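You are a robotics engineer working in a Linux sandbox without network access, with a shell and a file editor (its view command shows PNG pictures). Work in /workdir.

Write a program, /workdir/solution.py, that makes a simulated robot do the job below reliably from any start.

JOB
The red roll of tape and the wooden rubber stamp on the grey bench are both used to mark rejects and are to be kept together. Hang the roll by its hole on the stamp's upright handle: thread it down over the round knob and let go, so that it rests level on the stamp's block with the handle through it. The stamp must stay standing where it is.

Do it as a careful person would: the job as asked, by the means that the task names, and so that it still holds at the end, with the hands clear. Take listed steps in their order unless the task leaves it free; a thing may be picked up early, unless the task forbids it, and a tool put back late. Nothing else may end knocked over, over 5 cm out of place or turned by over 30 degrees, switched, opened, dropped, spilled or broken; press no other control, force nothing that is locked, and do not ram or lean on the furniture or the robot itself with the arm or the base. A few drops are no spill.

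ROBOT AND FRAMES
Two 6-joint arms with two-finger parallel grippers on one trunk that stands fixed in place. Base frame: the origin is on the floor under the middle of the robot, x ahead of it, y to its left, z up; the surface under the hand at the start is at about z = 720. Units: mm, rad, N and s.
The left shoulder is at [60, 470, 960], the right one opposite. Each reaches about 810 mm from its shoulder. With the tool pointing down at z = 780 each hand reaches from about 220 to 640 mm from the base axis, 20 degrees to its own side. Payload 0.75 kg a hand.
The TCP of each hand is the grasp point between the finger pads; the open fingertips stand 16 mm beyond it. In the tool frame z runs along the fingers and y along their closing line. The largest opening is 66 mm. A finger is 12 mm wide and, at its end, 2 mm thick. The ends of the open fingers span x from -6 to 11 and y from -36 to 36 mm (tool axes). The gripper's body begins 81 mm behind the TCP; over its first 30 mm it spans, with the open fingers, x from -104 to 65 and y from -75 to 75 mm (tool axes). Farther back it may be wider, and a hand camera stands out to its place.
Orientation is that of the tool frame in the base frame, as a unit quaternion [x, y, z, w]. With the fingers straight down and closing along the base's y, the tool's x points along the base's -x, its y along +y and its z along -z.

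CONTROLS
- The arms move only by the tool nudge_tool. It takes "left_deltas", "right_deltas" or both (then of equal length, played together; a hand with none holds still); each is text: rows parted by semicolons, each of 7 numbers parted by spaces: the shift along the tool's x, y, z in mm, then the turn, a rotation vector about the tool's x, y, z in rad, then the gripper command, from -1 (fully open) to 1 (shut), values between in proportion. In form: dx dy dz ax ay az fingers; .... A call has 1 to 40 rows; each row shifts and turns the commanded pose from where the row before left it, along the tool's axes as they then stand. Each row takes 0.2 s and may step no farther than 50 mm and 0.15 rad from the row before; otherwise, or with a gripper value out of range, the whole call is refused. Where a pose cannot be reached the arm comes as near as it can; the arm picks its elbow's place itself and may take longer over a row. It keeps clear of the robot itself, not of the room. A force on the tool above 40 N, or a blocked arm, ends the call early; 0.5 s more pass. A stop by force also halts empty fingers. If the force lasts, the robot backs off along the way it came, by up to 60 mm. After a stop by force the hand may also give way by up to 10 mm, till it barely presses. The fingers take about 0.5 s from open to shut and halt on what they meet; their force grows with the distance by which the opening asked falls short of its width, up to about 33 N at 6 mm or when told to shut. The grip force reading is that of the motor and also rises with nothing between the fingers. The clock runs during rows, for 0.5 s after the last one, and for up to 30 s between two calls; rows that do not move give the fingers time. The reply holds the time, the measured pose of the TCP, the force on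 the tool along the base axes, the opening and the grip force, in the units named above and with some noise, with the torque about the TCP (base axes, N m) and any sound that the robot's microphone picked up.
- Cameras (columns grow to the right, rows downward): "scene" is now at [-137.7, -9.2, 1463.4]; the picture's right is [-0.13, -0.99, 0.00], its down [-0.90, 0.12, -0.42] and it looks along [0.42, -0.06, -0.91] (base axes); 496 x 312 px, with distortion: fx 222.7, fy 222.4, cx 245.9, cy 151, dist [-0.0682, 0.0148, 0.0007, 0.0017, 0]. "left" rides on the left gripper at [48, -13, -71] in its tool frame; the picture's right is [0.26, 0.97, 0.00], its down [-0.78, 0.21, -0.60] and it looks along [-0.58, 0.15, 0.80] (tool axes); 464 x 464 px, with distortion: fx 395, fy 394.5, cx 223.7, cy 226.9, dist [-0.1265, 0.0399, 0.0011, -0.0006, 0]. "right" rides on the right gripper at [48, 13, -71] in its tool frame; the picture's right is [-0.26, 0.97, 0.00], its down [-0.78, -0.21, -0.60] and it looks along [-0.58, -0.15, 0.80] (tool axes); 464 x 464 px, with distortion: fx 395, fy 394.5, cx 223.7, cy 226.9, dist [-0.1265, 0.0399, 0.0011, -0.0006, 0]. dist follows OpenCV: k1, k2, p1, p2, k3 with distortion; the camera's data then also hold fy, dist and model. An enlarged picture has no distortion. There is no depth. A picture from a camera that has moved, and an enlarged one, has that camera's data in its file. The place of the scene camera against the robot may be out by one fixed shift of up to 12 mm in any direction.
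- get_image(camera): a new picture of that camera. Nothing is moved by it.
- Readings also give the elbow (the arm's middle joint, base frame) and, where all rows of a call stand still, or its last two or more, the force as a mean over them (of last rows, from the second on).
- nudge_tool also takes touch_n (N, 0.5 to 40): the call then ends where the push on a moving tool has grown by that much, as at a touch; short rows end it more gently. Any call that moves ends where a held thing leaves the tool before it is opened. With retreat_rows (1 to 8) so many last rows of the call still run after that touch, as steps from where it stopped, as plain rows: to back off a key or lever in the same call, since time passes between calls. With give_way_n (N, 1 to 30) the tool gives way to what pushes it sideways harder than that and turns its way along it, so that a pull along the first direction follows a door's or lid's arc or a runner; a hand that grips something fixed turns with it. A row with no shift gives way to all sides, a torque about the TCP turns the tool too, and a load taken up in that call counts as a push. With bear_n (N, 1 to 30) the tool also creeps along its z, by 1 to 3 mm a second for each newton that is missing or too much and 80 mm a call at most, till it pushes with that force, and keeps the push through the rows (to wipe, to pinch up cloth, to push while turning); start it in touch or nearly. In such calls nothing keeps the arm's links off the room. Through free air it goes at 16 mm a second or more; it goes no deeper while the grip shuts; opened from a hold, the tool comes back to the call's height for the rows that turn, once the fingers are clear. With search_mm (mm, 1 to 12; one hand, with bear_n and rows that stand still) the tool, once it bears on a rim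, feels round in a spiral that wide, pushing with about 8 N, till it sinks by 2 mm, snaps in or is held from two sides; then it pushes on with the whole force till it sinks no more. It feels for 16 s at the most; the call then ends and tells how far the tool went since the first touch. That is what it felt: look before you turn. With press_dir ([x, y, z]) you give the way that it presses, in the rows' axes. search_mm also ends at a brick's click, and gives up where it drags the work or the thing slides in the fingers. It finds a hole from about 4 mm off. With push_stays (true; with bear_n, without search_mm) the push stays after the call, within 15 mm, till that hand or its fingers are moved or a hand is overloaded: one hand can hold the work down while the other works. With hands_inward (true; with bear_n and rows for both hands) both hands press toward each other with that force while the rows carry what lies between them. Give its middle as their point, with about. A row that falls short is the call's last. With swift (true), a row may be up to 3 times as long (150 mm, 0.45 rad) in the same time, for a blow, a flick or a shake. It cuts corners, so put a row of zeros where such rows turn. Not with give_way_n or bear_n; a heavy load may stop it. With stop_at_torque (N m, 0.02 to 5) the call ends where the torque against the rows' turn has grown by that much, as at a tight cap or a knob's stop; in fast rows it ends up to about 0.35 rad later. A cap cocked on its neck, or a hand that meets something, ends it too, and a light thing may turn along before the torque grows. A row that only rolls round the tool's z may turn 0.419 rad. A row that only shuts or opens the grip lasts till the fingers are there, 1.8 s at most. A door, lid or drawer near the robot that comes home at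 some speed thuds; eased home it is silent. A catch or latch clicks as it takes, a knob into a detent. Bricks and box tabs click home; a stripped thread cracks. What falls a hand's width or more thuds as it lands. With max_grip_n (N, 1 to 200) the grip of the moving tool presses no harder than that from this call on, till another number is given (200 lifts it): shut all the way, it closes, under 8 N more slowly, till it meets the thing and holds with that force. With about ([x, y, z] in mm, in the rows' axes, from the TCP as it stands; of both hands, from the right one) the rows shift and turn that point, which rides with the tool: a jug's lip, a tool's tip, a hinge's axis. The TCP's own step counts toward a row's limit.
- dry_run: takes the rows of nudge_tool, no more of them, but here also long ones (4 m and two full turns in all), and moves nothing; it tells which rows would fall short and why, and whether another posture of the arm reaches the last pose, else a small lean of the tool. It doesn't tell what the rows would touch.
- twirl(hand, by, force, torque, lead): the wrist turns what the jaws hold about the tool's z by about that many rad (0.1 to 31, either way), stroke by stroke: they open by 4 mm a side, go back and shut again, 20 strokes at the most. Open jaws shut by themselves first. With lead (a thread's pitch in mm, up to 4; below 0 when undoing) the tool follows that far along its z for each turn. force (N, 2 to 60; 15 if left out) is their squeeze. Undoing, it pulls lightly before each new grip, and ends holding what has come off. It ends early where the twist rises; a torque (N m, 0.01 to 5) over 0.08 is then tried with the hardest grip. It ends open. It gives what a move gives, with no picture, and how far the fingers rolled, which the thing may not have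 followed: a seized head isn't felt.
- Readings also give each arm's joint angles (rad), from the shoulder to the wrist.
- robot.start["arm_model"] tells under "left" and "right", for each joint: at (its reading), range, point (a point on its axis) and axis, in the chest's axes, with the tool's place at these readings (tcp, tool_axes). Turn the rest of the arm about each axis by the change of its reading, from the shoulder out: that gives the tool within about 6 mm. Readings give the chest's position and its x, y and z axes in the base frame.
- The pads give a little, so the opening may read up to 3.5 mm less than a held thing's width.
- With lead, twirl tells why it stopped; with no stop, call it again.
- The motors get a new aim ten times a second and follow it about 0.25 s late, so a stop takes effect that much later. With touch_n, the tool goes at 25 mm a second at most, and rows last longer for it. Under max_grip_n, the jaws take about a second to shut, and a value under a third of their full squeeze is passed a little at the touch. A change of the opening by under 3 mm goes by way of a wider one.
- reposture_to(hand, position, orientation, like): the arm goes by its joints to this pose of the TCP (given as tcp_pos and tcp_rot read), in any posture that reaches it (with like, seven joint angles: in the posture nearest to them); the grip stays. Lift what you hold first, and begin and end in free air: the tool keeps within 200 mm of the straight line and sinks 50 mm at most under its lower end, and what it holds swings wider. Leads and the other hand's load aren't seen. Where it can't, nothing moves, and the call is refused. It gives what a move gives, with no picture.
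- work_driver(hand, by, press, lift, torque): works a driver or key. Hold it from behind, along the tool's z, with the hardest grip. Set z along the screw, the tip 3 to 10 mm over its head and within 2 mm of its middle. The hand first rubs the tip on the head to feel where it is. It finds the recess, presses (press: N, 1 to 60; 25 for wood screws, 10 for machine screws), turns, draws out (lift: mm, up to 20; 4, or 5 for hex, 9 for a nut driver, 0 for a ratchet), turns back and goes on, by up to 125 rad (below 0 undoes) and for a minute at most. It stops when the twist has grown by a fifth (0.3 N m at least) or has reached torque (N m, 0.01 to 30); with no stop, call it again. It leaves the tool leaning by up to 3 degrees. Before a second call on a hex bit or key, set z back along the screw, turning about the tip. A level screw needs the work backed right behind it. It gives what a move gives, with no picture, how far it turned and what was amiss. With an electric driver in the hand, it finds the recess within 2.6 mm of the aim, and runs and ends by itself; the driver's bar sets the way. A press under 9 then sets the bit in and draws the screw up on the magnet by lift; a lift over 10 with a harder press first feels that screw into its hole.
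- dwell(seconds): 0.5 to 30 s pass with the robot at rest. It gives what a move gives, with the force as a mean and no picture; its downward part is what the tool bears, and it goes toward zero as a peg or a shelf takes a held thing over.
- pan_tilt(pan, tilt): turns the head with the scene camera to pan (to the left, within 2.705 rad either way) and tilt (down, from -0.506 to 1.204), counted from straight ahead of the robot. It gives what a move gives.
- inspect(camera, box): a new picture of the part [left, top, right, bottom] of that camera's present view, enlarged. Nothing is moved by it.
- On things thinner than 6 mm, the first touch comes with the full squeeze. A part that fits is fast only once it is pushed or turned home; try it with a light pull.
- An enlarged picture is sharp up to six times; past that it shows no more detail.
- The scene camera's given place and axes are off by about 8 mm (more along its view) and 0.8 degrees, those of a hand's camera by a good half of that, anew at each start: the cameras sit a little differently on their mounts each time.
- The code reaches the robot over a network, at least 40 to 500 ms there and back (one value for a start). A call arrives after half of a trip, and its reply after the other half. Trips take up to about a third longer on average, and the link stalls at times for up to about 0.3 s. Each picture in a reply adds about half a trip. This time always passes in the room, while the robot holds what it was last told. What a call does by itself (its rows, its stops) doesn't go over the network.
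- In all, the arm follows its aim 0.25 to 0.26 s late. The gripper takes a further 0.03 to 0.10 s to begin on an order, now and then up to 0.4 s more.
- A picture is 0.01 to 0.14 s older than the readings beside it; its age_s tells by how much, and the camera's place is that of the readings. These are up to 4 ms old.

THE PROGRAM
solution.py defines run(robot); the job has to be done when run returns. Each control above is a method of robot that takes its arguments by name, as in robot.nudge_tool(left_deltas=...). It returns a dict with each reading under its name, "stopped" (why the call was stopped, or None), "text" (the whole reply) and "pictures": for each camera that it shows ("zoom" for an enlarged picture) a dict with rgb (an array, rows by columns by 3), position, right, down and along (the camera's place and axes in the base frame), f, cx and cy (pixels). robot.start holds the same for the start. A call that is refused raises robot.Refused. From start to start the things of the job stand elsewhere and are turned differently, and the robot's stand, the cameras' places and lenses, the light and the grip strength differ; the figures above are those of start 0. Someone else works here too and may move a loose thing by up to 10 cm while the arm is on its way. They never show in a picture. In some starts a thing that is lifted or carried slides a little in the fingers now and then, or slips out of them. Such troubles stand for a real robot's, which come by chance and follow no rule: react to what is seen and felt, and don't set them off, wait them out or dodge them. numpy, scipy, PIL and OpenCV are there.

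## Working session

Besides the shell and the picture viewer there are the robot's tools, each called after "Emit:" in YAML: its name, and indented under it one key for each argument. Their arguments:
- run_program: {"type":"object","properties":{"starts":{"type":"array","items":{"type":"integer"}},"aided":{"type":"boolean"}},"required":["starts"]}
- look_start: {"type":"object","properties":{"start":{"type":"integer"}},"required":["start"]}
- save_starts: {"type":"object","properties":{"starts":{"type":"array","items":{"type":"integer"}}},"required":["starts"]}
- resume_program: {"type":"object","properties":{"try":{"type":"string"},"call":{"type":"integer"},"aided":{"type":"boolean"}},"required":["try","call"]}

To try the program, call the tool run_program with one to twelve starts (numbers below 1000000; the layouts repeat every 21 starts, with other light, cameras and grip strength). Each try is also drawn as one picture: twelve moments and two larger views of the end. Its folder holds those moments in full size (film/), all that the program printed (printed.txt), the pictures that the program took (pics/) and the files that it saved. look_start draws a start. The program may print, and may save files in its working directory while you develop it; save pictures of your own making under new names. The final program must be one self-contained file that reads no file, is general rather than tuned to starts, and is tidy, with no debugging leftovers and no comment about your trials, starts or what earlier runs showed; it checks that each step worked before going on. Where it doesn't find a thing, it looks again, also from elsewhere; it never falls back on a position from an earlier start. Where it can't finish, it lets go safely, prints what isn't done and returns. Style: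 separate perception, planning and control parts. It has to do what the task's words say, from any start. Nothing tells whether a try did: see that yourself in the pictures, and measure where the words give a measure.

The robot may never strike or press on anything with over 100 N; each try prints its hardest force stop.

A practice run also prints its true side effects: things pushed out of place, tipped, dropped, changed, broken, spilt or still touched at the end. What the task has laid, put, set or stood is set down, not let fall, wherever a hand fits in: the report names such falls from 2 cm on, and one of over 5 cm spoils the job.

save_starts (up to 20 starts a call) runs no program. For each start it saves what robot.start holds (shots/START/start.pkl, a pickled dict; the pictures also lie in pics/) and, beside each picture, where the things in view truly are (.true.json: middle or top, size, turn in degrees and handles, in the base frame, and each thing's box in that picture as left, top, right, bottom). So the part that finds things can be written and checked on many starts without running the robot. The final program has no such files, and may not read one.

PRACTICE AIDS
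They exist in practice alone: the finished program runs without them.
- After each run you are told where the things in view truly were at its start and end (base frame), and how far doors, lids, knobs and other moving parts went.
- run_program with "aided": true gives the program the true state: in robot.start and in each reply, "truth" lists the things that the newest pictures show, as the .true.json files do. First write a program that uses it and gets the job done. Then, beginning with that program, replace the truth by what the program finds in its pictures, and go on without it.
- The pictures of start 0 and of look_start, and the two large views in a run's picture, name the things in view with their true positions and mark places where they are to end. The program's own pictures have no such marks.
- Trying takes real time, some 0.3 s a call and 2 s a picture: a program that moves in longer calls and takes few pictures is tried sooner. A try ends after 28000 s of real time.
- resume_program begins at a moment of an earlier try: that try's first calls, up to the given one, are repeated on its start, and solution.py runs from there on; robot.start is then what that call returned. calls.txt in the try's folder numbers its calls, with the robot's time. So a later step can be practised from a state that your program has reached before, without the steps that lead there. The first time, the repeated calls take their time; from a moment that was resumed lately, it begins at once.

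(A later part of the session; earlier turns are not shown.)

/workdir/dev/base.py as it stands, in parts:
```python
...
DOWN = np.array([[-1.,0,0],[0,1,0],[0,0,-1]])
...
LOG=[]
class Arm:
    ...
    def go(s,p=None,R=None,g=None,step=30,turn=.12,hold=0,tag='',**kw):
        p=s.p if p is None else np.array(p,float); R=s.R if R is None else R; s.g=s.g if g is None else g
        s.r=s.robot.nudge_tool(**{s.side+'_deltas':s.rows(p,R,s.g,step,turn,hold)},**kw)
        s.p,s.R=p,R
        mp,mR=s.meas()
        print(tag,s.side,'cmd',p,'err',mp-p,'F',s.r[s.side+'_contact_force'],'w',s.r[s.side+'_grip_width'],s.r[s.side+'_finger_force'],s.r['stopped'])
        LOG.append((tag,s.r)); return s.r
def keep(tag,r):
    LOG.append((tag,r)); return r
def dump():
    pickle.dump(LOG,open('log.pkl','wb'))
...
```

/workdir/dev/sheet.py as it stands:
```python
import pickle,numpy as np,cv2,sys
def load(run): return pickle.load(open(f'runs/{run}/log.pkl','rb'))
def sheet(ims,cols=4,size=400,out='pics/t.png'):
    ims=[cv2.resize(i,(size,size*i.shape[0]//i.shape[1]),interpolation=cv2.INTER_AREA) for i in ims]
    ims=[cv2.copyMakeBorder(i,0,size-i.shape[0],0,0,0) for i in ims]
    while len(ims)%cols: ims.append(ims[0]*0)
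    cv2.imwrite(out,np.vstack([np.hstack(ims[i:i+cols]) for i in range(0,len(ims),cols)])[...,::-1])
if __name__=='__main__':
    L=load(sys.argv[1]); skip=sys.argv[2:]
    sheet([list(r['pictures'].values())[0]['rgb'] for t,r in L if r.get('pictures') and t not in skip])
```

Emit:
run_program:
  starts: [1]
  aided: true

```text
start 1: the program ran to its end; ended at 59 s after 51 calls; force stops 0; side effects: none; picture: runs/004_start1/film.png
truly, at the start (base frame, mm): roll of marking tape middle [326.0, -140.0, 729.0], turned -144.0 degrees; rubber stamp middle [314.0, -1.0, 759.0], turned -106.0 degrees; test button middle [492.0, -340.0, 772.0], slid to -0.0 (shut 0.0, open 4.0); flash button middle [492.0, -390.0, 772.0], slid to -0.0 (shut 0.0, open 4.0); circuit board middle [514.0, -170.0, 729.0], turned -86.0 degrees; tester lid clamp middle [571.0, -518.0, 817.0], turned to 90.0 degrees (shut 0.0, open 90.0); tester lid middle [628.0, -420.0, 800.0], turned to -0.0 degrees (shut 0.0, open 100.0); small white cup middle [514.0, 50.0, 759.0], turned -90.0 degrees; lid middle [614.0, 210.0, 930.0], turned -70.0 degrees; hex key middle [589.0, -210.0, 722.0], turned -85.0 degrees; sprung pin bed middle [630.0, -420.0, 768.0], slid to -0.0 (shut 0.0, open 1.0); battery pack middle [554.0, -50.0, 731.0], turned -80.0 degrees; water bottle middle [614.0, 210.0, 826.0], turned -70.0 degrees
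truly, at the end (base frame, mm): roll of marking tape middle [383.0, -140.0, 729.0], turned -141.0 degrees; rubber stamp middle [314.0, -1.0, 759.0], turned -106.0 degrees; circuit board middle [514.0, -170.0, 729.0], turned -86.0 degrees; test button middle [492.0, -340.0, 772.0], slid to -0.0 (shut 0.0, open 4.0); hex key middle [589.0, -210.0, 722.0], turned -85.0 degrees; flash button middle [492.0, -390.0, 772.0], slid to -0.0 (shut 0.0, open 4.0); battery pack middle [554.0, -50.0, 731.0], turned -80.0 degrees; small white cup middle [514.0, 50.0, 759.0], turned -90.0 degrees; lid middle [614.0, 210.0, 930.0], turned -70.0 degrees; aluminium plate middle [504.0, 320.0, 721.0], turned -96.0 degrees; inspect button middle [550.0, 470.0, 787.0], slid to -0.0 (shut 0.0, open 4.0); water bottle middle [614.0, 210.0, 826.0], turned -70.0 degrees; tester lid middle [628.0, -420.0, 800.0], turned to -0.0 degrees (shut 0.0, open 100.0); sprung pin bed middle [630.0, -420.0, 768.0], slid to -0.0 (shut 0.0, open 1.0); aluminium plate middle [604.0, 340.0, 721.0], turned -82.0 degrees; battery pack middle [684.0, 15.0, 731.0], turned -95.0 degrees
truly, parts that move: test button slides from 0 (shut) to 4 (open) mm: -0 at the start, -0 to -0 on the way, -0 at the end; flash button slides from 0 (shut) to 4 (open) mm: -0 at the start, -0 to -0 on the way, -0 at the end; tester lid clamp turns from 0 (shut) to 90 (open) degrees: 90 at the start, 90 to 90 on the way, 90 at the end; tester lid turns from 0 (shut) to 100 (open) degrees: -0 at the start, -0 to -0 on the way, -0 at the end; sprung pin bed slides from 0 (shut) to 1 (open) mm: -0 at the start, -0 to -0 on the way, -0 at the end; inspect button slides from 0 (shut) to 4 (open) mm: -0 at the start, -0 to -0 on the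 way, -0 at the end; engrave button slides from 0 (shut) to 4 (open) mm: -0 at the start, -0 to -0 on the way, -0 at the end; reset button slides from 0 (shut) to 4 (open) mm: -0 at the start, -0 to -0 on the way, -0 at the end
.16 -15.1 ] F [-0.9, 2.9, -8.3] w 66.0 0.1 None
 left cmd [301.94  68.61 880.  ] err [-0.54 -0.41 -6.6 ] F [8.1, -13.1, -2.9] w 66.0 0.1 None
stamp left cmd [301.94  68.61 801.45] err [ 2.36 -3.31  8.95] F [3.4, -3.4, 5.4] w 66.0 0.1 None
 left cmd [301.94  68.61 880.  ] err [ -2.94   3.19 -12.6 ] F [-1.9, 3.5, -9.3] w 66.0 0.1 None
 left cmd [294.47  40.28 885.64] err [-0.47  1.52  2.66] F [-10.4, 22.5, -1.6] w 66.0 0.0 None
stamp left cmd [294.47  40.28 885.64] err [-0.17  1.12  2.66] F [-11.4, 23.6, -3.0] w 66.0 0.0 None
 left cmd [294.47  40.28 885.64] err [0.23 0.82 2.76] F [-8.3, 19.6, -1.9] w 66.0 0.1 None
 left cmd [337.88  54.75 880.  ] err [ -1.48  -0.25 -11.5 ] F [13.4, -19.3, -2.1] w 66.0 0.0 None
stamp left cmd [337.88  54.75 830.43] err [ 0.72 -2.95 10.17] F [3.3, -4.8, 6.0] w 66.0 0.0 None
 left cmd [337.88  54.75 880.  ] err [ -3.78   2.75 -16.1 ] F [-1.9, 2.4, -8.6] w 66.0 0.2 None
 left cmd [257.4   62.17 880.  ] err [ 2.2   0.03 -5.3 ] F [7.0, -14.2, -3.3] w 66.0 0.0 None
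stamp left cmd [257.4   62.17 800.  ] err [ 3.3  -3.57 10.3 ] F [0.8, -1.0, 1.2] w 66.0 0.0 None
 left cmd [257.4   62.17 900.  ] err [ -0.6    3.63 -11.5 ] F [0.0, 2.8, -9.3] w 66.0 0.1 None
 left cmd [ 300.  300. 1000.] err [-2.7  1.2 -6.1] F [-0.2, -0.2, -9.8] w 66.0 0.1 None
roll right cmd [ 266. -140.  849.] err [ 1.  -4.   0.5] F [-7.3, -12.4, 2.9] w 66.1 0.1 None
roll right cmd [ 296. -150.  799.] err [ 0.6 -1.3  3. ] F [-6.6, -6.0, 5.4] w 66.1 0.1 None
roll right cmd [ 326. -173.  774.] err [ 1.2 -0.7  4. ] F [-8.5, -8.6, 5.6] w 66.1 0.1 None
roll right cmd [ 326. -173.  774.] err [2.2 0.2 3.8] F [-7.6, -7.5, 5.3] w 33.0 0.1 None
down right cmd [ 326. -173.  742.] err [3.5 0.9 5.2] F [-2.5, -2.8, 6.3] w 33.0 0.1 None
shut right cmd [ 326. -173.  742.] err [3.1 0.  3. ] F [-7.9, -7.1, 3.7] w 0.0 25.8 None
lift right cmd [ 326. -173.  772.] err [ -1.6  -4.7 -11.9] F [0.4, 1.0, -10.0] w 0.0 25.9 None
{'name': 'roll of marking tape', 'centre': [383.0, -140.0, 729.0], 'size': [80.0, 80.0, 18.0], 'yaw': -141.0, 'tilt': 0, 'foot_top_z': [720.0, 738.0]}
set right cmd [ 326. -173.  744.] err [3.4 0.3 4.8] F [-2.2, -2.2, 6.0] w 0.0 25.8 None
open right cmd [ 326. -173.  744.] err [3.6 0.4 4.4] F [-2.9, -2.5, 6.5] w 20.1 0.1 None
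{'name': 'roll of marking tape', 'centre': [383.0, -140.0, 729.0], 'size': [80.0, 80.0, 18.0], 'yaw': -141.0, 'tilt': 0, 'foot_top_z': [720.0, 738.0]}
lift right cmd [ 326. -173.  824.] err [ -2.9  -5.8 -13.2] F [0.1, -1.6, -10.0] w 20.1 0.1 None
```

```bash
cd /workdir; python3 dev/sheet.py 004_start1 stamp; python3 - <<'E'
import sys; sys.path.insert(0,'dev')
from sheet import *
for t,r in load('004_start1'):
    x=[x for x in r.get('truth',[]) if x['name'].startswith('roll')]
    if x and r.get('pictures'): print(t,r['clock'] if 'clock' in r else None,x[0]['centre'],end='; ')
E
```

```text
stamp None [326.0, -140.0, 729.0]; stampz None [326.0, -140.0, 729.0]; stamp None [326.0, -140.0, 729.0]; stampz None [326.0, -140.0, 729.0]; stamp None [326.0, -140.0, 729.0]; stampz None [326.0, -140.0, 729.0]; stamp None [326.0, -140.0, 729.0]; stampz None [326.0, -140.0, 729.0]; stamp None [326.0, -140.0, 729.0]; stampz None [326.0, -140.0, 729.0]; stamp None [326.0, -140.0, 729.0]; stampz None [326.0, -140.0, 729.0]; roll None [326.0, -140.0, 729.0]; roll None [383.0, -140.0, 729.0]; roll None [383.0, -140.0, 729.0]; roll None [383.0, -140.0, 729.0]; down None [383.0, -140.0, 729.0]; shut None [383.0, -140.0, 729.0]; lift None [383.0, -140.0, 729.0]; open None [383.0, -140.0, 729.0]; 
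```

View /workdir/pics/t.png

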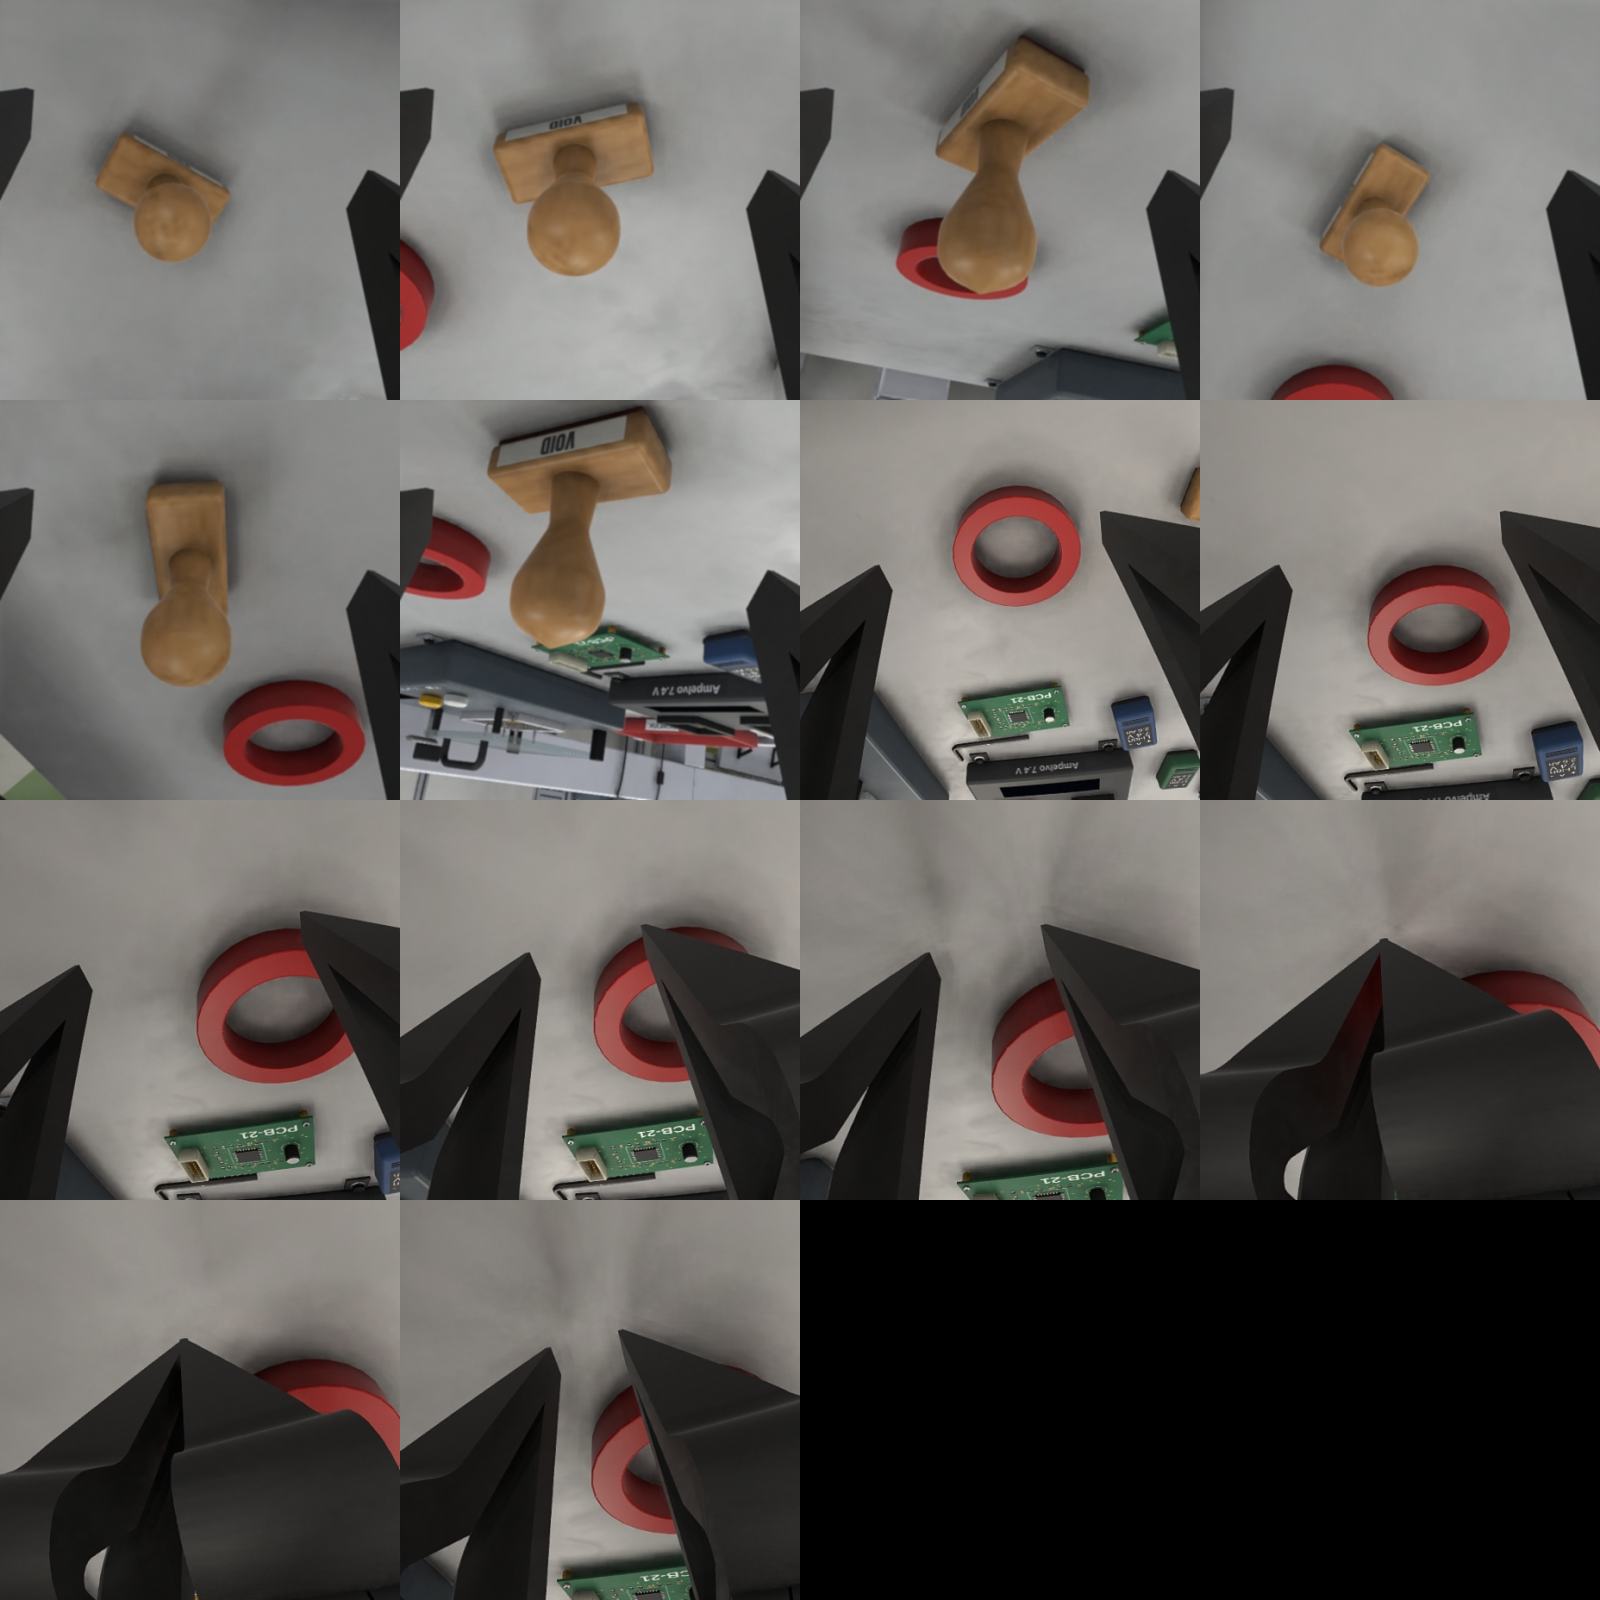

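```bash
cd /workdir; cat >> dev/base.py <<'E'
E
sed -i "s/LOG.append((tag,s.r)); return s.r/s.r['cmd']=(s.side,s.p.copy(),s.R.copy()); LOG.append((tag,s.r)); return s.r/" dev/base.py
cat dev/base.py > solution.py; cat >> solution.py <<'E'
def run(robot):
  try:
    keep('start',robot.start)
    rng=np.random.default_rng(0)
    for side,sg in (('left',1),('right',-1)):
        A=Arm(robot,side)
        for base in ([330,sg*60,860],[300,sg*220,860]):
            A.go(base,DOWN)
            for i in range(22):
                sc=[25,8,4][i%3]
                p=np.array(base)+rng.normal(size=3).clip(-1.5,1.5)*sc if i%3==0 else A.p+rng.normal(size=3).clip(-1.5,1.5)*sc
                R=Rot.from_rotvec(rng.normal(size=3)*sc*.004).as_matrix()@(DOWN if i%3==0 else A.R)
                p[2]=max(p[2],835)
                A.go(p,R,step=15,hold=[0,0,2,2][i%4])
        A.go([300,sg*300,1000],DOWN)
  finally: dump()
E
sed -i "s/^        print(tag,s.side,'cmd'/        0 and print(tag,s.side,'cmd'/" solution.py
```

```text
(no output)
```

Emit:
run_program:
  starts: [13,4]

```text
start 13: the program ran to its end; ended at 120 s after 94 calls; force stops 0; side effects: none; picture: runs/005_start13/film.png
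truly, at the start (base frame, mm): roll of marking tape middle [461.0, -80.0, 729.0], turned 158.0 degrees; rubber stamp middle [414.0, 83.0, 759.0], turned 24.0 degrees; small white cup middle [668.0, 100.0, 759.0], turned -90.0 degrees; test button middle [642.0, -290.0, 772.0], slid to -0.0 (shut 0.0, open 4.0)
truly, at the end (base frame, mm): roll of marking tape middle [461.0, -80.0, 729.0], turned 158.0 degrees; rubber stamp middle [414.0, 83.0, 759.0], turned 24.0 degrees; test button middle [642.0, -290.0, 772.0], slid to -0.0 (shut 0.0, open 4.0); flash button middle [642.0, -340.0, 772.0], slid to -0.0 (shut 0.0, open 4.0)
truly, parts that move: test button slides from 0 (shut) to 4 (open) mm: -0 at the start, -0 to -0 on the way, -0 at the end; flash button slides from 0 (shut) to 4 (open) mm: -0 at the start, -0 to -0 on the way, -0 at the end; tester lid clamp turns from 0 (shut) to 90 (open) degrees: 90 at the start, 90 to 90 on the way, 90 at the end

start 4: the program ran to its end; ended at 119 s after 94 calls; force stops 0; side effects: none; picture: runs/005_start4/film.png
truly, at the start (base frame, mm): roll of marking tape middle [412.0, -255.0, 729.0], turned 168.0 degrees; rubber stamp middle [457.0, 82.0, 759.0], turned -31.0 degrees; lid middle [693.0, 160.0, 930.0], turned -70.0 degrees; small white cup middle [593.0, 0.0, 759.0], turned -90.0 degrees; water bottle middle [693.0, 160.0, 826.0], turned -70.0 degrees; aluminium plate middle [583.0, 270.0, 721.0], turned -96.0 degrees; battery pack middle [633.0, -100.0, 731.0], turned -80.0 degrees
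truly, at the end (base frame, mm): roll of marking tape middle [412.0, -255.0, 729.0], turned 168.0 degrees; rubber stamp middle [457.0, 82.0, 759.0], turned -31.0 degrees; aluminium plate middle [583.0, 270.0, 721.0], turned -96.0 degrees; circuit board middle [593.0, -220.0, 729.0], turned -86.0 degrees; test button middle [642.0, -390.0, 772.0], slid to -0.0 (shut 0.0, open 4.0); lid middle [693.0, 160.0, 930.0], turned -70.0 degrees; flash button middle [642.0, -440.0, 772.0], slid to -0.0 (shut 0.0, open 4.0)
truly, parts that move: inspect button slides from 0 (shut) to 4 (open) mm: -0 at the start, -0 to -0 on the way, -0 at the end; test button slides from 0 (shut) to 4 (open) mm: -0 at the start, -0 to -0 on the way, -0 at the end; flash button slides from 0 (shut) to 4 (open) mm: -0 at the start, -0 to -0 on the way, -0 at the end
```

```bash
cd /workdir; cat > dev/kin.py <<'E'
import numpy as np
from scipy.spatial.transform import Rotation as Rot
class Kin:
    def __init__(s,start,side):
        m=start['arm_model'][side]; k=[0,1,3,4,5,6]; s.k=k
        C=np.array(start['chest axes']).T; c=np.array(start['chest position'])
        s.at=np.array(m['at'])[k]; s.rng=np.array(m['range'])[k]
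        s.pt=np.array(m['point'])[k]@C.T+c; s.ax=np.array(m['axis'])[k]@C.T; s.ax/=np.linalg.norm(s.ax,axis=1)[:,None]
        s.tcp=C@m['tcp']+c; s.R0=Rot.from_matrix(C@np.array(m['tool_axes']).T).as_matrix()
    def fk(s,q):
        R=np.eye(3);t=np.zeros(3);P=[];A=[]
        for p,a,d in zip(s.pt,s.ax,q-s.at):
            P.append(R@p+t);A.append(R@a)
            Q=Rot.from_rotvec(a*d).as_matrix(); t=R@(p-Q@p)+t; R=R@Q
        p=R@s.tcp+t; A=np.array(A)
        return p,R@s.R0,np.vstack([np.cross(A,p-np.array(P)).T,A.T])
    def ik(s,p,R,q):
        q=q.copy()
        for _ in range(30):
            a,B,J=s.fk(q); e=np.r_[p-a,Rot.from_matrix(R@B.T).as_rotvec()]
            d=np.linalg.solve(J,e); q+=d*min(1,.3/np.abs(d).max())
            if np.abs(d).max()<1e-6: break
        return q
E
python3 - <<'E'
import sys; sys.path.insert(0,'dev')
from sheet import *; from kin import *
np.set_printoptions(precision=2,suppress=True,linewidth=200)
W=300; canvas=np.full((4*W,6*W,3),255,np.uint8); row=0
for run in ['005_start13','005_start4']:
    L=load(run); st=L[0][1]
    for side in ('left','right'):
        K=Kin(st,side); Q=[];C=[];fe=[]
        for t,r in L[1:]:
            if r['cmd'][0]!=side: continue
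            q=np.array(r[side+'_joint angles'])[K.k]
            p=np.array(r[side+'_tcp_pos']);R=Rot.from_quat(r[side+'_tcp_rot']).as_matrix()
            fe.append(K.fk(q)[0]-p)
            Q.append(K.ik(p,R,q));C.append(K.ik(r['cmd'][1],r['cmd'][2],q))
        Q=np.array(Q);C=np.array(C); print(run,side,'fk err',np.abs(fe).max(0))
        e=(C-Q)[1:]*1000; dq=np.diff(Q,axis=0)*1000
        for j in range(6):
            up=dq[:,j]>4;dn=dq[:,j]<-4
            print('  j',j,'up',e[up,j].mean().round(1),e[up,j].std().round(1),'down',e[dn,j].mean().round(1),e[dn,j].std().round(1))
            o=np.array([j*W+W//2,row*W+W//2]); cv2.line(canvas,(j*W,o[1]),(j*W+W,o[1]),(200,200,200)); cv2.line(canvas,(o[0],row*W),(o[0],row*W+W),(200,200,200)); cv2.rectangle(canvas,(j*W,row*W),(j*W+W,row*W+W),(0,0,0))
            for i,(a,b) in enumerate(zip(dq[:,j],e[:,j])): cv2.circle(canvas,(int(o[0]+np.clip(a*2,-145,145)),int(o[1]-b*4)),3,(0,0,255) if i<22 else (255,0,0),-1)
        row+=1
cv2.imwrite('pics/t.png',cv2.resize(canvas,None,fx=.7,fy=.7,interpolation=cv2.INTER_AREA))
E
```

```text
005_start13 left fk err [0.67 0.77 0.82]
  j 0 up 4.6 3.1 down -1.1 2.7
  j 1 up 15.9 4.6 down -21.0 6.0
  j 2 up 8.4 4.2 down -10.4 3.7
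  j 3 up -0.9 4.6 down -8.3 7.1
  j 4 up 4.1 4.1 down -7.2 4.7
  j 5 up 9.5 7.7 down 1.6 5.3
005_start13 right fk err [0.65 0.89 1.02]
  j 0 up 1.7 3.0 down -3.9 2.7
  j 1 up 13.8 6.0 down -23.8 12.6
  j 2 up 5.3 9.8 down -9.7 8.8
  j 3 up 1.7 3.3 down -1.1 2.8
  j 4 up 5.1 5.7 down -4.9 4.9
  j 5 up 1.4 4.0 down -4.1 4.2
005_start4 left fk err [0.55 0.83 0.89]
  j 0 up 3.0 2.0 down -3.4 2.3
  j 1 up 17.0 2.6 down -19.5 7.9
  j 2 up 8.2 2.8 down -10.0 3.9
  j 3 up 0.8 5.1 down -5.9 5.3
  j 4 up 3.1 3.8 down -7.8 4.3
  j 5 up 4.3 5.7 down -2.6 5.2
005_start4 right fk err [0.77 0.56 0.8 ]
  j 0 up 2.2 1.8 down -3.8 1.5
  j 1 up 9.8 5.0 down -23.4 11.0
  j 2 up 7.4 7.8 down -8.2 6.1
  j 3 up 2.3 3.3 down -2.7 3.7
  j 4 up 4.8 5.2 down -7.3 4.6
  j 5 up 4.0 3.5 down -2.5 4.5
```

View /workdir/pics/t.png

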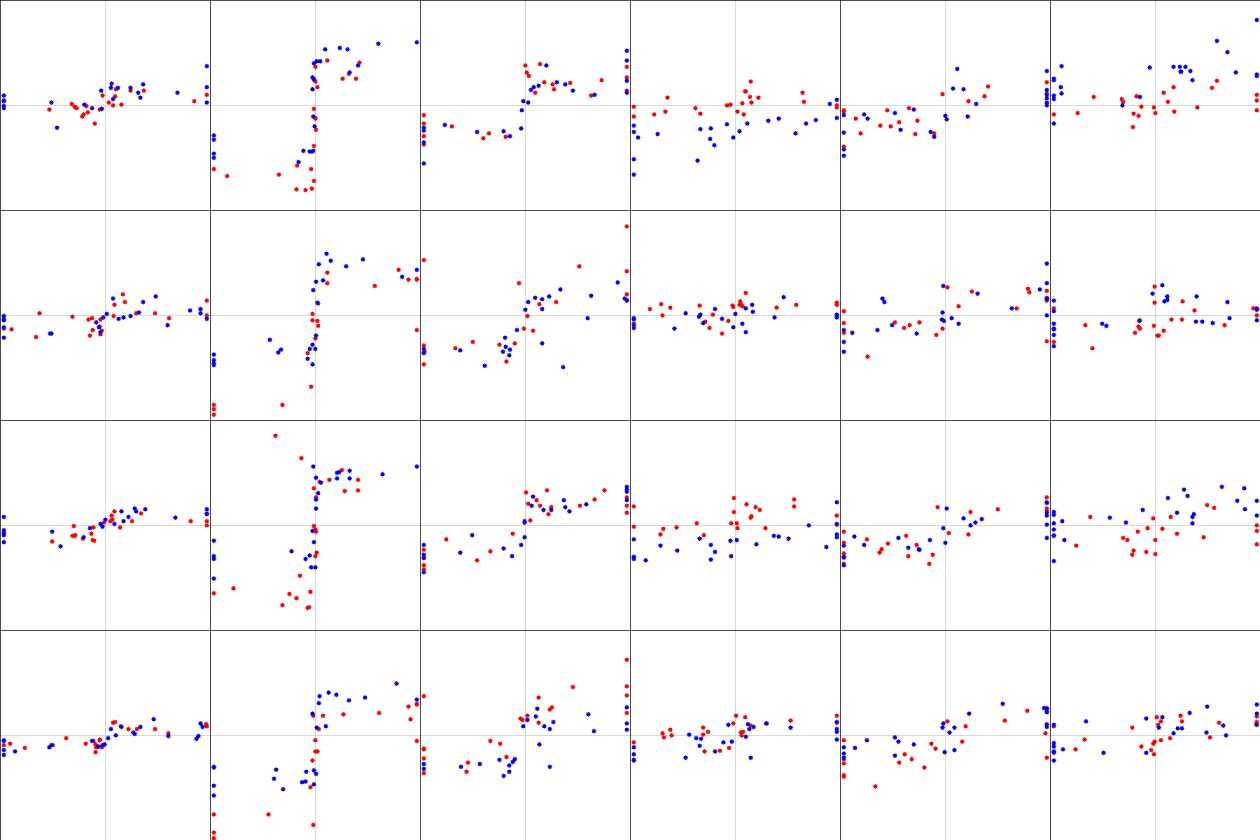

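```bash
cd /workdir; cat > dev/per0.py <<'E'
import cv2, numpy as np
from scipy.optimize import least_squares
from scipy.spatial.transform import Rotation
from scipy.ndimage import map_coordinates
def unit(v): return v/np.linalg.norm(v,axis=-1,keepdims=True)
class View:
    def __init__(s,pic):
        s.origin=np.array(pic['position'],float)
        s.axes=Rotation.from_matrix(np.column_stack([pic['right'],pic['down'],pic['along']])).as_matrix()
        s.K=np.array([[pic['f'],0,pic['cx']],[0,pic.get('fy',pic['f']),pic['cy']],[0,0,1.]])
        s.dist=np.array(pic.get('dist',np.zeros(5)),float)
        rgb=np.asarray(pic['rgb'],np.float32)
        px=rgb[::3,::3].reshape(-1,3)
        pale=px[(px.min(1)>70)&(px.max(1)<250)&(px.max(1)<1.45*px.min(1))]
        white=np.median(pale,0) if len(pale)>50 else np.full(3,150.)
        s.raw=pic['rgb']
        s.rgb=cv2.GaussianBlur(rgb*(white.mean()/white).astype(np.float32),(0,0),.7); s.level=white.mean()
        lg=np.log(s.rgb+6); s.a=lg[...,0]-lg[...,1]; s.b=lg[...,1]-lg[...,2]
        s.red=(s.a>.42)&(s.b<.35*s.a)&(s.rgb[...,0]>35)
        s.wood=(s.a>.16)&(s.b>.25)&(s.b>.6*s.a)&(s.b<3*s.a)&(s.rgb[...,0]>50)
        s.dark=(s.rgb.max(2)<.42*s.level)&~s.red
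    def rays(s,px):
        n=cv2.undistortPoints(np.asarray(px,float).reshape(-1,1,2),s.K,s.dist).reshape(-1,2)
        return unit(np.c_[n,np.ones(len(n))])@s.axes.T
    def project(s,P):
        c=(np.atleast_2d(P)-s.origin)@s.axes
        return cv2.projectPoints(c,np.zeros(3),np.zeros(3),s.K,s.dist)[0].reshape(-1,2)
    def outline(s,mask,hidden,count=400):
        cs,_=cv2.findContours(mask.astype(np.uint8),cv2.RETR_LIST,cv2.CHAIN_APPROX_NONE)
        P=np.vstack([c[:,0] for c in cs if len(c)>20]).astype(float)
        sm=cv2.GaussianBlur(mask.astype(np.float32),(0,0),2); gy,gx=np.gradient(sm)
        i=P[:,1].astype(int),P[:,0].astype(int)
        N=-unit(np.c_[gx[i],gy[i]]+1e-9)
        t=np.linspace(-3,4,15); S=P[:,None]+t[None,:,None]*N[:,None]
        h,w=mask.shape
        ok=(S.min((1,2))>1)&(S[...,0].max(1)<w-2)&(S[...,1].max(1)<h-2)
        P,N,S=P[ok],N[ok],S[ok]
        e=np.rint(S[:,-1]).astype(int); ok=~hidden[e[:,1],e[:,0]]&~mask[e[:,1],e[:,0]]
        P,N,S=P[ok],N[ok],S[ok]
        C=np.stack([map_coordinates(s.rgb[...,k],[S[...,1],S[...,0]],order=1) for k in range(3)],-1)
        d=C[:,0]-C[:,-1]
        f=np.clip(np.einsum('ntk,nk->nt',C-C[:,-1:],d)/((d*d).sum(1)[:,None]+1e-6),0,1)
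        off=t[0]+np.trapezoid(f,t,axis=1)
        P=P+off[:,None]*N
        return P[::max(1,len(P)//count)]
def box_gap(o,d,c,half,rnd=0):
    half=np.array(half)-rnd
    n=unit(np.cross(d[:,None],np.eye(3)[None])+1e-12)
    return (np.abs(n@(o-np.array(c)))-np.abs(n)@half).max(1)-rnd
def stamp_gap(o,d,m):
    z=np.interp(np.arange(0,4.01,.125),range(5),m['z']); r=np.interp(np.arange(0,4.01,.125),range(5),m['r'])
    v=np.c_[0*z,0*z,z]-o
    h=(np.sqrt(np.maximum((v*v).sum(1)-(d@v.T)**2,0))-r).min(1)
    b=box_gap(o,d,(0,0,(m['top']+m['bot'])/2),(31,m['w'],(m['top']-m['bot'])/2),m['rnd'])
    if o[1]<-17: b=np.maximum(b,-box_gap(o,d,(0,-m['w'],m['lz']),(m['lx'],0,m['lh'])))
    return np.minimum(h,b)
def roll_gap(o,d,ri=26.5,ro=40,h=9):
    sl=d[:,:2]/d[:,2:]
    top=o[:2]+sl*(h-o[2]); bot=o[:2]+sl*(-h-o[2]); run=bot-top
    t=np.clip(-(top*run).sum(1)/((run*run).sum(1)+1e-9),0,1)
    near=top+t[:,None]*run; rn=np.linalg.norm(near,axis=1)
    rt,rb=np.linalg.norm(top,axis=1),np.linalg.norm(bot,axis=1)
    far=np.where((rt>rb)[:,None],top,bot); rf=np.maximum(rt,rb)
    outer=rn-ro>ri-rf
    n=unit(np.where(outer[:,None],near,far))
    return np.where(outer,rn-ro,ri-rf)/np.sqrt(1+((n*sl).sum(1))**2)
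def pose(x): return x[:3],Rotation.from_rotvec([x[3],x[4],0]).as_matrix()@Rotation.from_rotvec([0,0,x[5]]).as_matrix()
def local(v,d,x):
    p,R=pose(x); return R.T@(v.origin-p),d@R
def biggest(m,at=None):
    n,l,st,c=cv2.connectedComponentsWithStats(m.astype(np.uint8))
    if at is None: return l==1+st[1:,4].argmax()
    sc=[np.linalg.norm(c[i]-at) if st[i,4]>300 else 1e9 for i in range(1,n)]
    return l==1+np.argmin(sc)
E
cat > dev/fitshape.py <<'E'
import sys; sys.path.insert(0,'dev')
from sheet import *; from per0 import *
np.set_printoptions(precision=2,suppress=True,linewidth=200)
m0=dict(z=[18,35,50,63,76],r=[7,6.5,11,15,2],top=18,bot=3,w=16,rnd=2,lz=10,lx=25,lh=6)
data=[]
for run in ['004_start1','003_start0']:
  for t,r in load(run):
    if t in('stampz','stamp','s1','s1z') and r.get('pictures'):
        v=View(list(r['pictures'].values())[0]); tr=[x for x in r['truth'] if x['name']=='rubber stamp'][0]
        mask=biggest(v.wood); P=v.outline(mask,v.dark&False); d=v.rays(P)
        c=np.array(tr['centre'])-[0,0,39]; ctr=v.rays([np.argwhere(mask).mean(0)[::-1]])[0]
        c0=v.origin+ctr*np.linalg.norm(c+[0,0,35]-v.origin)-[0,0,35]
        best=min((least_squares(lambda x:stamp_gap(*local(v,d,x),m0),np.r_[c0,0,0,np.radians(tr['yaw'])+k],loss='cauchy',f_scale=1,x_scale=[1,1,1,.02,.02,.02]) for k in (0,np.pi)),key=lambda s:s.cost)
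        data.append((v,P,d,best.x,c,tr['yaw']))
def unpack(y):
    return dict(z=[18,y[0],y[1],y[2],78-y[7]],r=y[3:8],top=y[8],bot=y[9],w=y[10],rnd=y[11],lz=y[12],lx=y[13],lh=y[14])
y0=np.r_[35,50,63,7,6.5,11,15,2,18,3,16,2,10,25,6]
def f(y):
    m=unpack(y); return np.concatenate([stamp_gap(*local(v,d,y[15+6*i:21+6*i]),m) for i,(v,P,d,*_) in enumerate(data)]+[(y[:15]-y0)*.3])
s=least_squares(f,np.r_[y0,np.concatenate([x[3] for x in data])],loss='cauchy',f_scale=.4,x_scale='jac',max_nfev=40)
m=unpack(s.x); print({k:np.round(v,2) for k,v in m.items()}); ims=[]
for i,(v,P,d,_,c,yaw) in enumerate(data):
    x=s.x[15+6*i:21+6*i]; g=stamp_gap(*local(v,d,x),m)
    print(x[:3]-c,np.degrees(x[3:5]),round(np.degrees(x[5])-yaw,1),np.median(np.abs(g)).round(2),(np.abs(g)<.7).mean().round(2))
    im=v.raw.copy()
    for p,e in zip(P,g): cv2.circle(im,tuple(np.rint(p).astype(int)),1,(0,255,0) if abs(e)<.5 else (0,0,255),-1)
    if i%2: ims.append(im)
sheet(ims)
for t,r in load('004_start1'):
    if t=='roll' and r.get('pictures'):
        v=View(r['pictures']['right']); c=np.array([x for x in r['truth'] if x['name'].startswith('roll')][0]['centre'])
        mask=biggest(v.red); d=v.rays(v.outline(mask,v.dark))
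        s=least_squares(lambda x:roll_gap(*local(v,d,np.r_[x[:5],0]),ri=x[5],h=x[6]),np.r_[c,0,0,26.5,9],loss='cauchy',f_scale=.5,x_scale='jac')
        print(s.x[:3]-c,np.degrees(s.x[3:5]),s.x[5:],np.median(np.abs(s.fun)))
E
time python3 dev/fitshape.py
```

```text
{'z': array([18.  , 35.78, 49.73, 61.11, 76.36]), 'r': array([ 8.61,  6.52, 11.28, 15.65,  1.64]), 'top': np.float64(16.91), 'bot': np.float64(3.42), 'w': np.float64(15.01), 'rnd': np.float64(3.54), 'lz': np.float64(9.13), 'lx': np.float64(25.05), 'lh': np.float64(5.13)}
[-0.07 -8.7  -5.45] [-2.17  0.3 ] -0.6 0.07 0.97
[-0.46 -8.73 -4.16] [-2.08  0.07] -0.5 0.07 0.98
[-1.41 -8.33 -0.32] [-1.52  0.27] -1.1 0.13 0.9
[-1.51 -8.14 -0.01] [-1.49  0.09] -1.1 0.15 0.85
[ 3.57 -3.26  1.  ] [-0.16 -1.81] -0.3 0.13 0.96
[ 3.65 -2.88  1.27] [-0.46 -1.85] -0.3 0.12 0.94
[ -2.81 -11.04  -5.45] [-0.94  0.57] -1.2 0.13 0.97
[ -2.92 -10.37  -4.1 ] [-0.85  0.46] -1.4 0.08 0.96
[-0.96 -8.7  -0.92] [-1.31 -0.81] -1.1 0.15 0.94
[-0.8  -8.25 -0.68] [-0.88 -0.94] 178.8 0.13 0.89
[-12.52  -4.72  -1.3 ] [-0.17  1.24] -2.3 0.09 0.91
[-12.61  -4.28  -1.39] [-0.24  1.09] -2.2 0.1 0.9
[ 9.43 -4.46  4.71] [-1.33  1.96] 2.4 0.11 0.88
[ 9.56 -4.69  4.83] [-1.64  1.94] 2.2 0.1 0.89
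[ 0.66 -5.72 -1.73] [0.57 1.51] [28.27  9.19] 0.06089388512359672
[ 2.47 -8.63 -1.86] [0.59 1.26] [28.3   9.11] 0.0545746937607514
[ 4.37 -6.75 -0.7 ] [0.7  1.23] [28.19  9.  ] 0.04832922084447996
[ 0. -0.  0.] [-0. -0.] [29.27  9.  ] 3.330381294040606
real	1m7.676s
user	1m10.742s
sys	0m2.044s
```

View /workdir/pics/t.png

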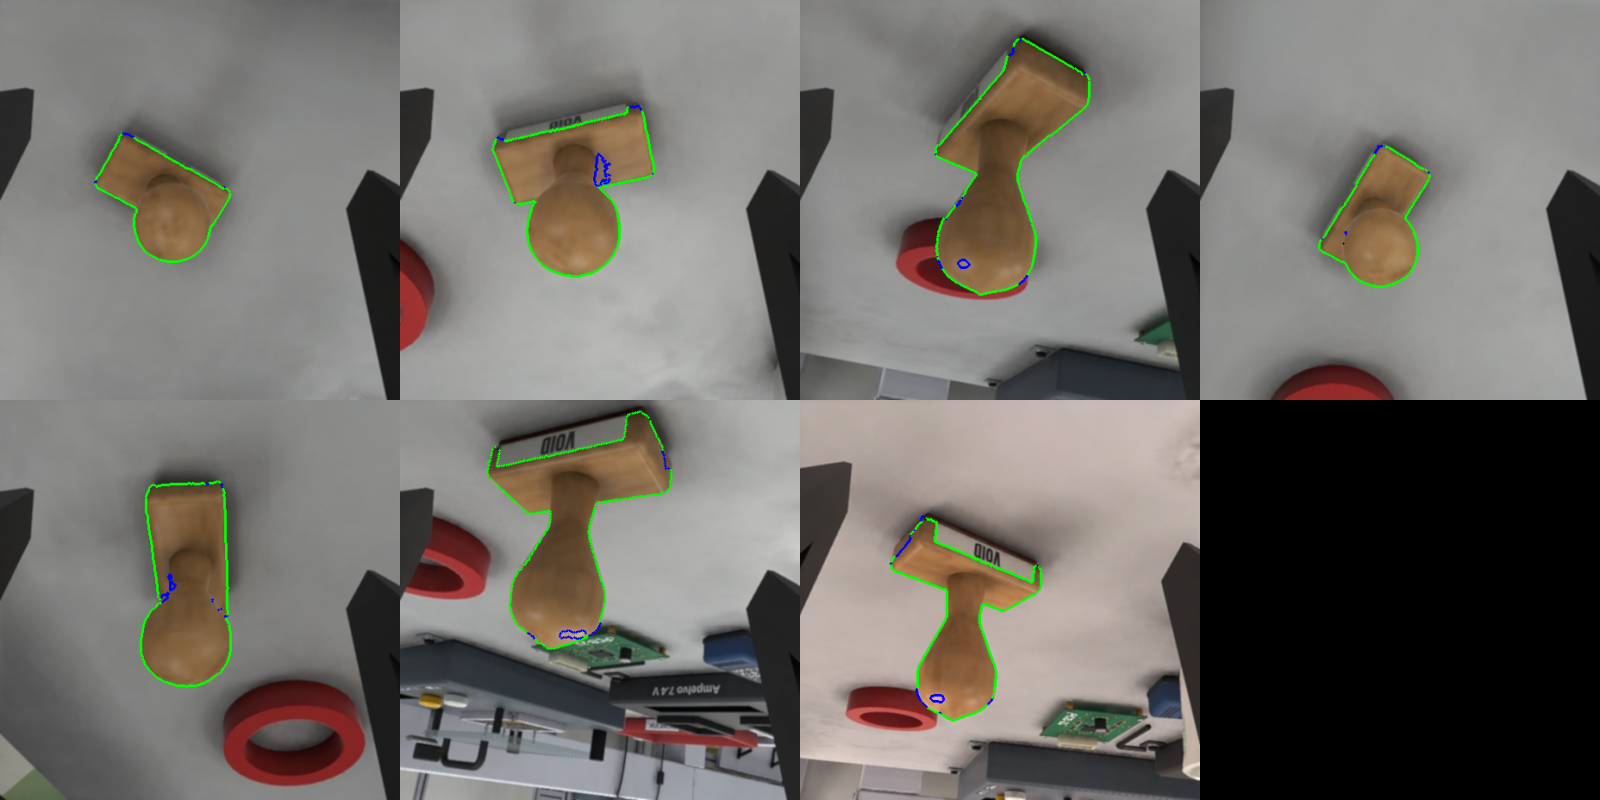

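```bash
cd /workdir; cat > dev/fitfinger.py <<'E'
import sys; sys.path.insert(0,'dev')
from sheet import *; from per0 import *
from scipy.sparse import lil_matrix
np.set_printoptions(precision=2,suppress=True,linewidth=200)
def corners(m,w,sg,L=45):
    x0,x1,t0,k0,k1,ky,kp,y0=m
    return np.array([[x,sg*(w/2+y0+y),16-l] for l in (0,L) for x in (x0-k0*l,x1+k1*l) for y in (kp*l,t0+ky*l)])
def gap(n,V):
    q=V[:,:2]/V[:,2:]; h=q[cv2.convexHull(q.astype(np.float32),returnPoints=False)[:,0]]
    e=np.roll(h,-1,0)-h; nn=unit(np.c_[e[:,1],-e[:,0]]); nn*=np.sign(((h-h.mean(0))*nn).sum(1))[:,None]
    return (n@nn.T-(h*nn).sum(1)).max(1)*400
def res(m,x,D):
    n,o,A,w=D[:4]; A=A@Rotation.from_rotvec(x[3:]).as_matrix()
    return np.minimum(*[gap(n,(corners(m,w,sg)-o-x[:3])@A) for sg in (1,-1)])
m0=np.array([-5,7,2.5,.34,.34,.3,0,0.])
data=[]
def add(pic,r,side):
    v=View(pic); p=np.array(r[side+'_tcp_pos']); R=Rotation.from_quat(r[side+'_tcp_rot']).as_matrix(); w=r[side+'_grip_width']
    o=R.T@(v.origin-p); A=R.T@v.axes
    P=v.outline(v.dark,v.dark&False,4000); d=v.rays(P)@v.axes; n=d[:,:2]/d[:,2:]
    tips=(np.array([[0,w/2,16],[0,-w/2,16]])-o)@A; tips=tips[:,:2]/tips[:,2:]
    D=[n,o,A,w]; k=(np.linalg.norm(n[:,None]-tips,axis=2).min(1)<.3)&(np.abs(res(m0,np.zeros(6),D))<45)
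    D=[n[k][::3],o,A,w,v,P[k][::3]]; x=np.zeros(6)
    for sc in (10,3,1): x=least_squares(lambda x:np.r_[res(m0,x,D),x[:3]/3,x[3:]/.001],x,loss='cauchy',f_scale=sc,x_scale='jac',max_nfev=15).x
    data.append((D,x,side))
for i in range(40):
    s=pickle.load(open(f'shots/{i}/start.pkl','rb'))
    for side in ('left','right'): add(s['pictures'][side],s,side)
m=m0.copy(); X=np.array([d[1] for d in data])
def f(y):
    return np.concatenate([np.r_[np.arcsinh(res(y[:8],y[8+6*i:14+6*i],D)*2)/4,y[8+6*i:11+6*i]/3,y[11+6*i:14+6*i]/.005] for i,(D,_,_) in enumerate(data)]+[(y[:8]-m0)/[3,3,1,.1,.1,.1,.01,.5]])
for it in range(2):
    S=lil_matrix((sum(len(d[0][0])+6 for d in data)+8,8+X.size)); S[:,:8]=1; k=0
    for i,(D,_,_) in enumerate(data): S[k:k+len(D[0])+6,8+6*i:14+6*i]=1; k+=len(D[0])+6
    s=least_squares(f,np.r_[m,X.ravel()],jac_sparsity=S,x_scale='jac',max_nfev=40); m=s.x[:8]; X=s.x[8:].reshape(-1,6)
    print(m.round(3),X[::2,:3].mean(0),X[1::2,:3].mean(0),X[:,:3].std(0),np.degrees(X[:,3:].std(0)))
    ims=[]
    for i,(D,_,_) in enumerate(data):
        g=res(m,X[i],D)
        if i<8 and it==0:
            im=D[4].raw.copy()
            for p,e in zip(D[5],g): cv2.circle(im,tuple(np.rint(p).astype(int)),1,(0,255,0) if abs(e)<1 else (255,0,0),-1)
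            ims.append(im)
        D[0]=D[0][np.abs(g)<3]
    if ims: sheet(ims)
print(np.array([np.median(np.abs(res(m,X[i],d[0]))) for i,d in enumerate(data)]))
E
time python3 dev/fitfinger.py
```

```text
[-1.16  8.38  1.56  0.32  0.21  0.41  0.08 -1.3 ] [-0.65 -0.55  1.22] [ 0.52  0.78 -0.65] [3.64 2.78 4.16] [0.1  0.09 0.26]
[-1.18  8.34  1.67  0.33  0.21  0.4   0.08 -1.27] [-0.62 -0.55  1.1 ] [ 0.49  0.78 -0.55] [3.63 2.79 4.08] [0.1  0.08 0.24]
[0.1  0.21 0.13 0.28 0.11 0.29 0.14 0.11 0.13 0.13 0.12 0.18 0.11 0.37 0.09 0.37 0.14 0.25 0.17 0.09 0.12 0.28 0.1  0.21 0.28 0.22 0.11 0.17 0.12 0.26 0.1  0.09 0.1  0.2  0.09 0.17 0.15 0.3  0.12
 0.11 0.16 0.24 0.16 0.6  0.13 0.3  0.09 0.12 0.16 0.25 0.19 0.16 0.23 0.15 0.21 0.19 0.19 0.25 0.83 0.37 0.11 0.17 0.1  0.39 0.14 0.22 0.12 0.59 0.1  0.09 0.12 0.21 0.17 0.14 0.12 0.16 0.18 0.11
 0.14 0.16]
real	1m19.661s
user	1m28.643s
sys	0m5.793s
```

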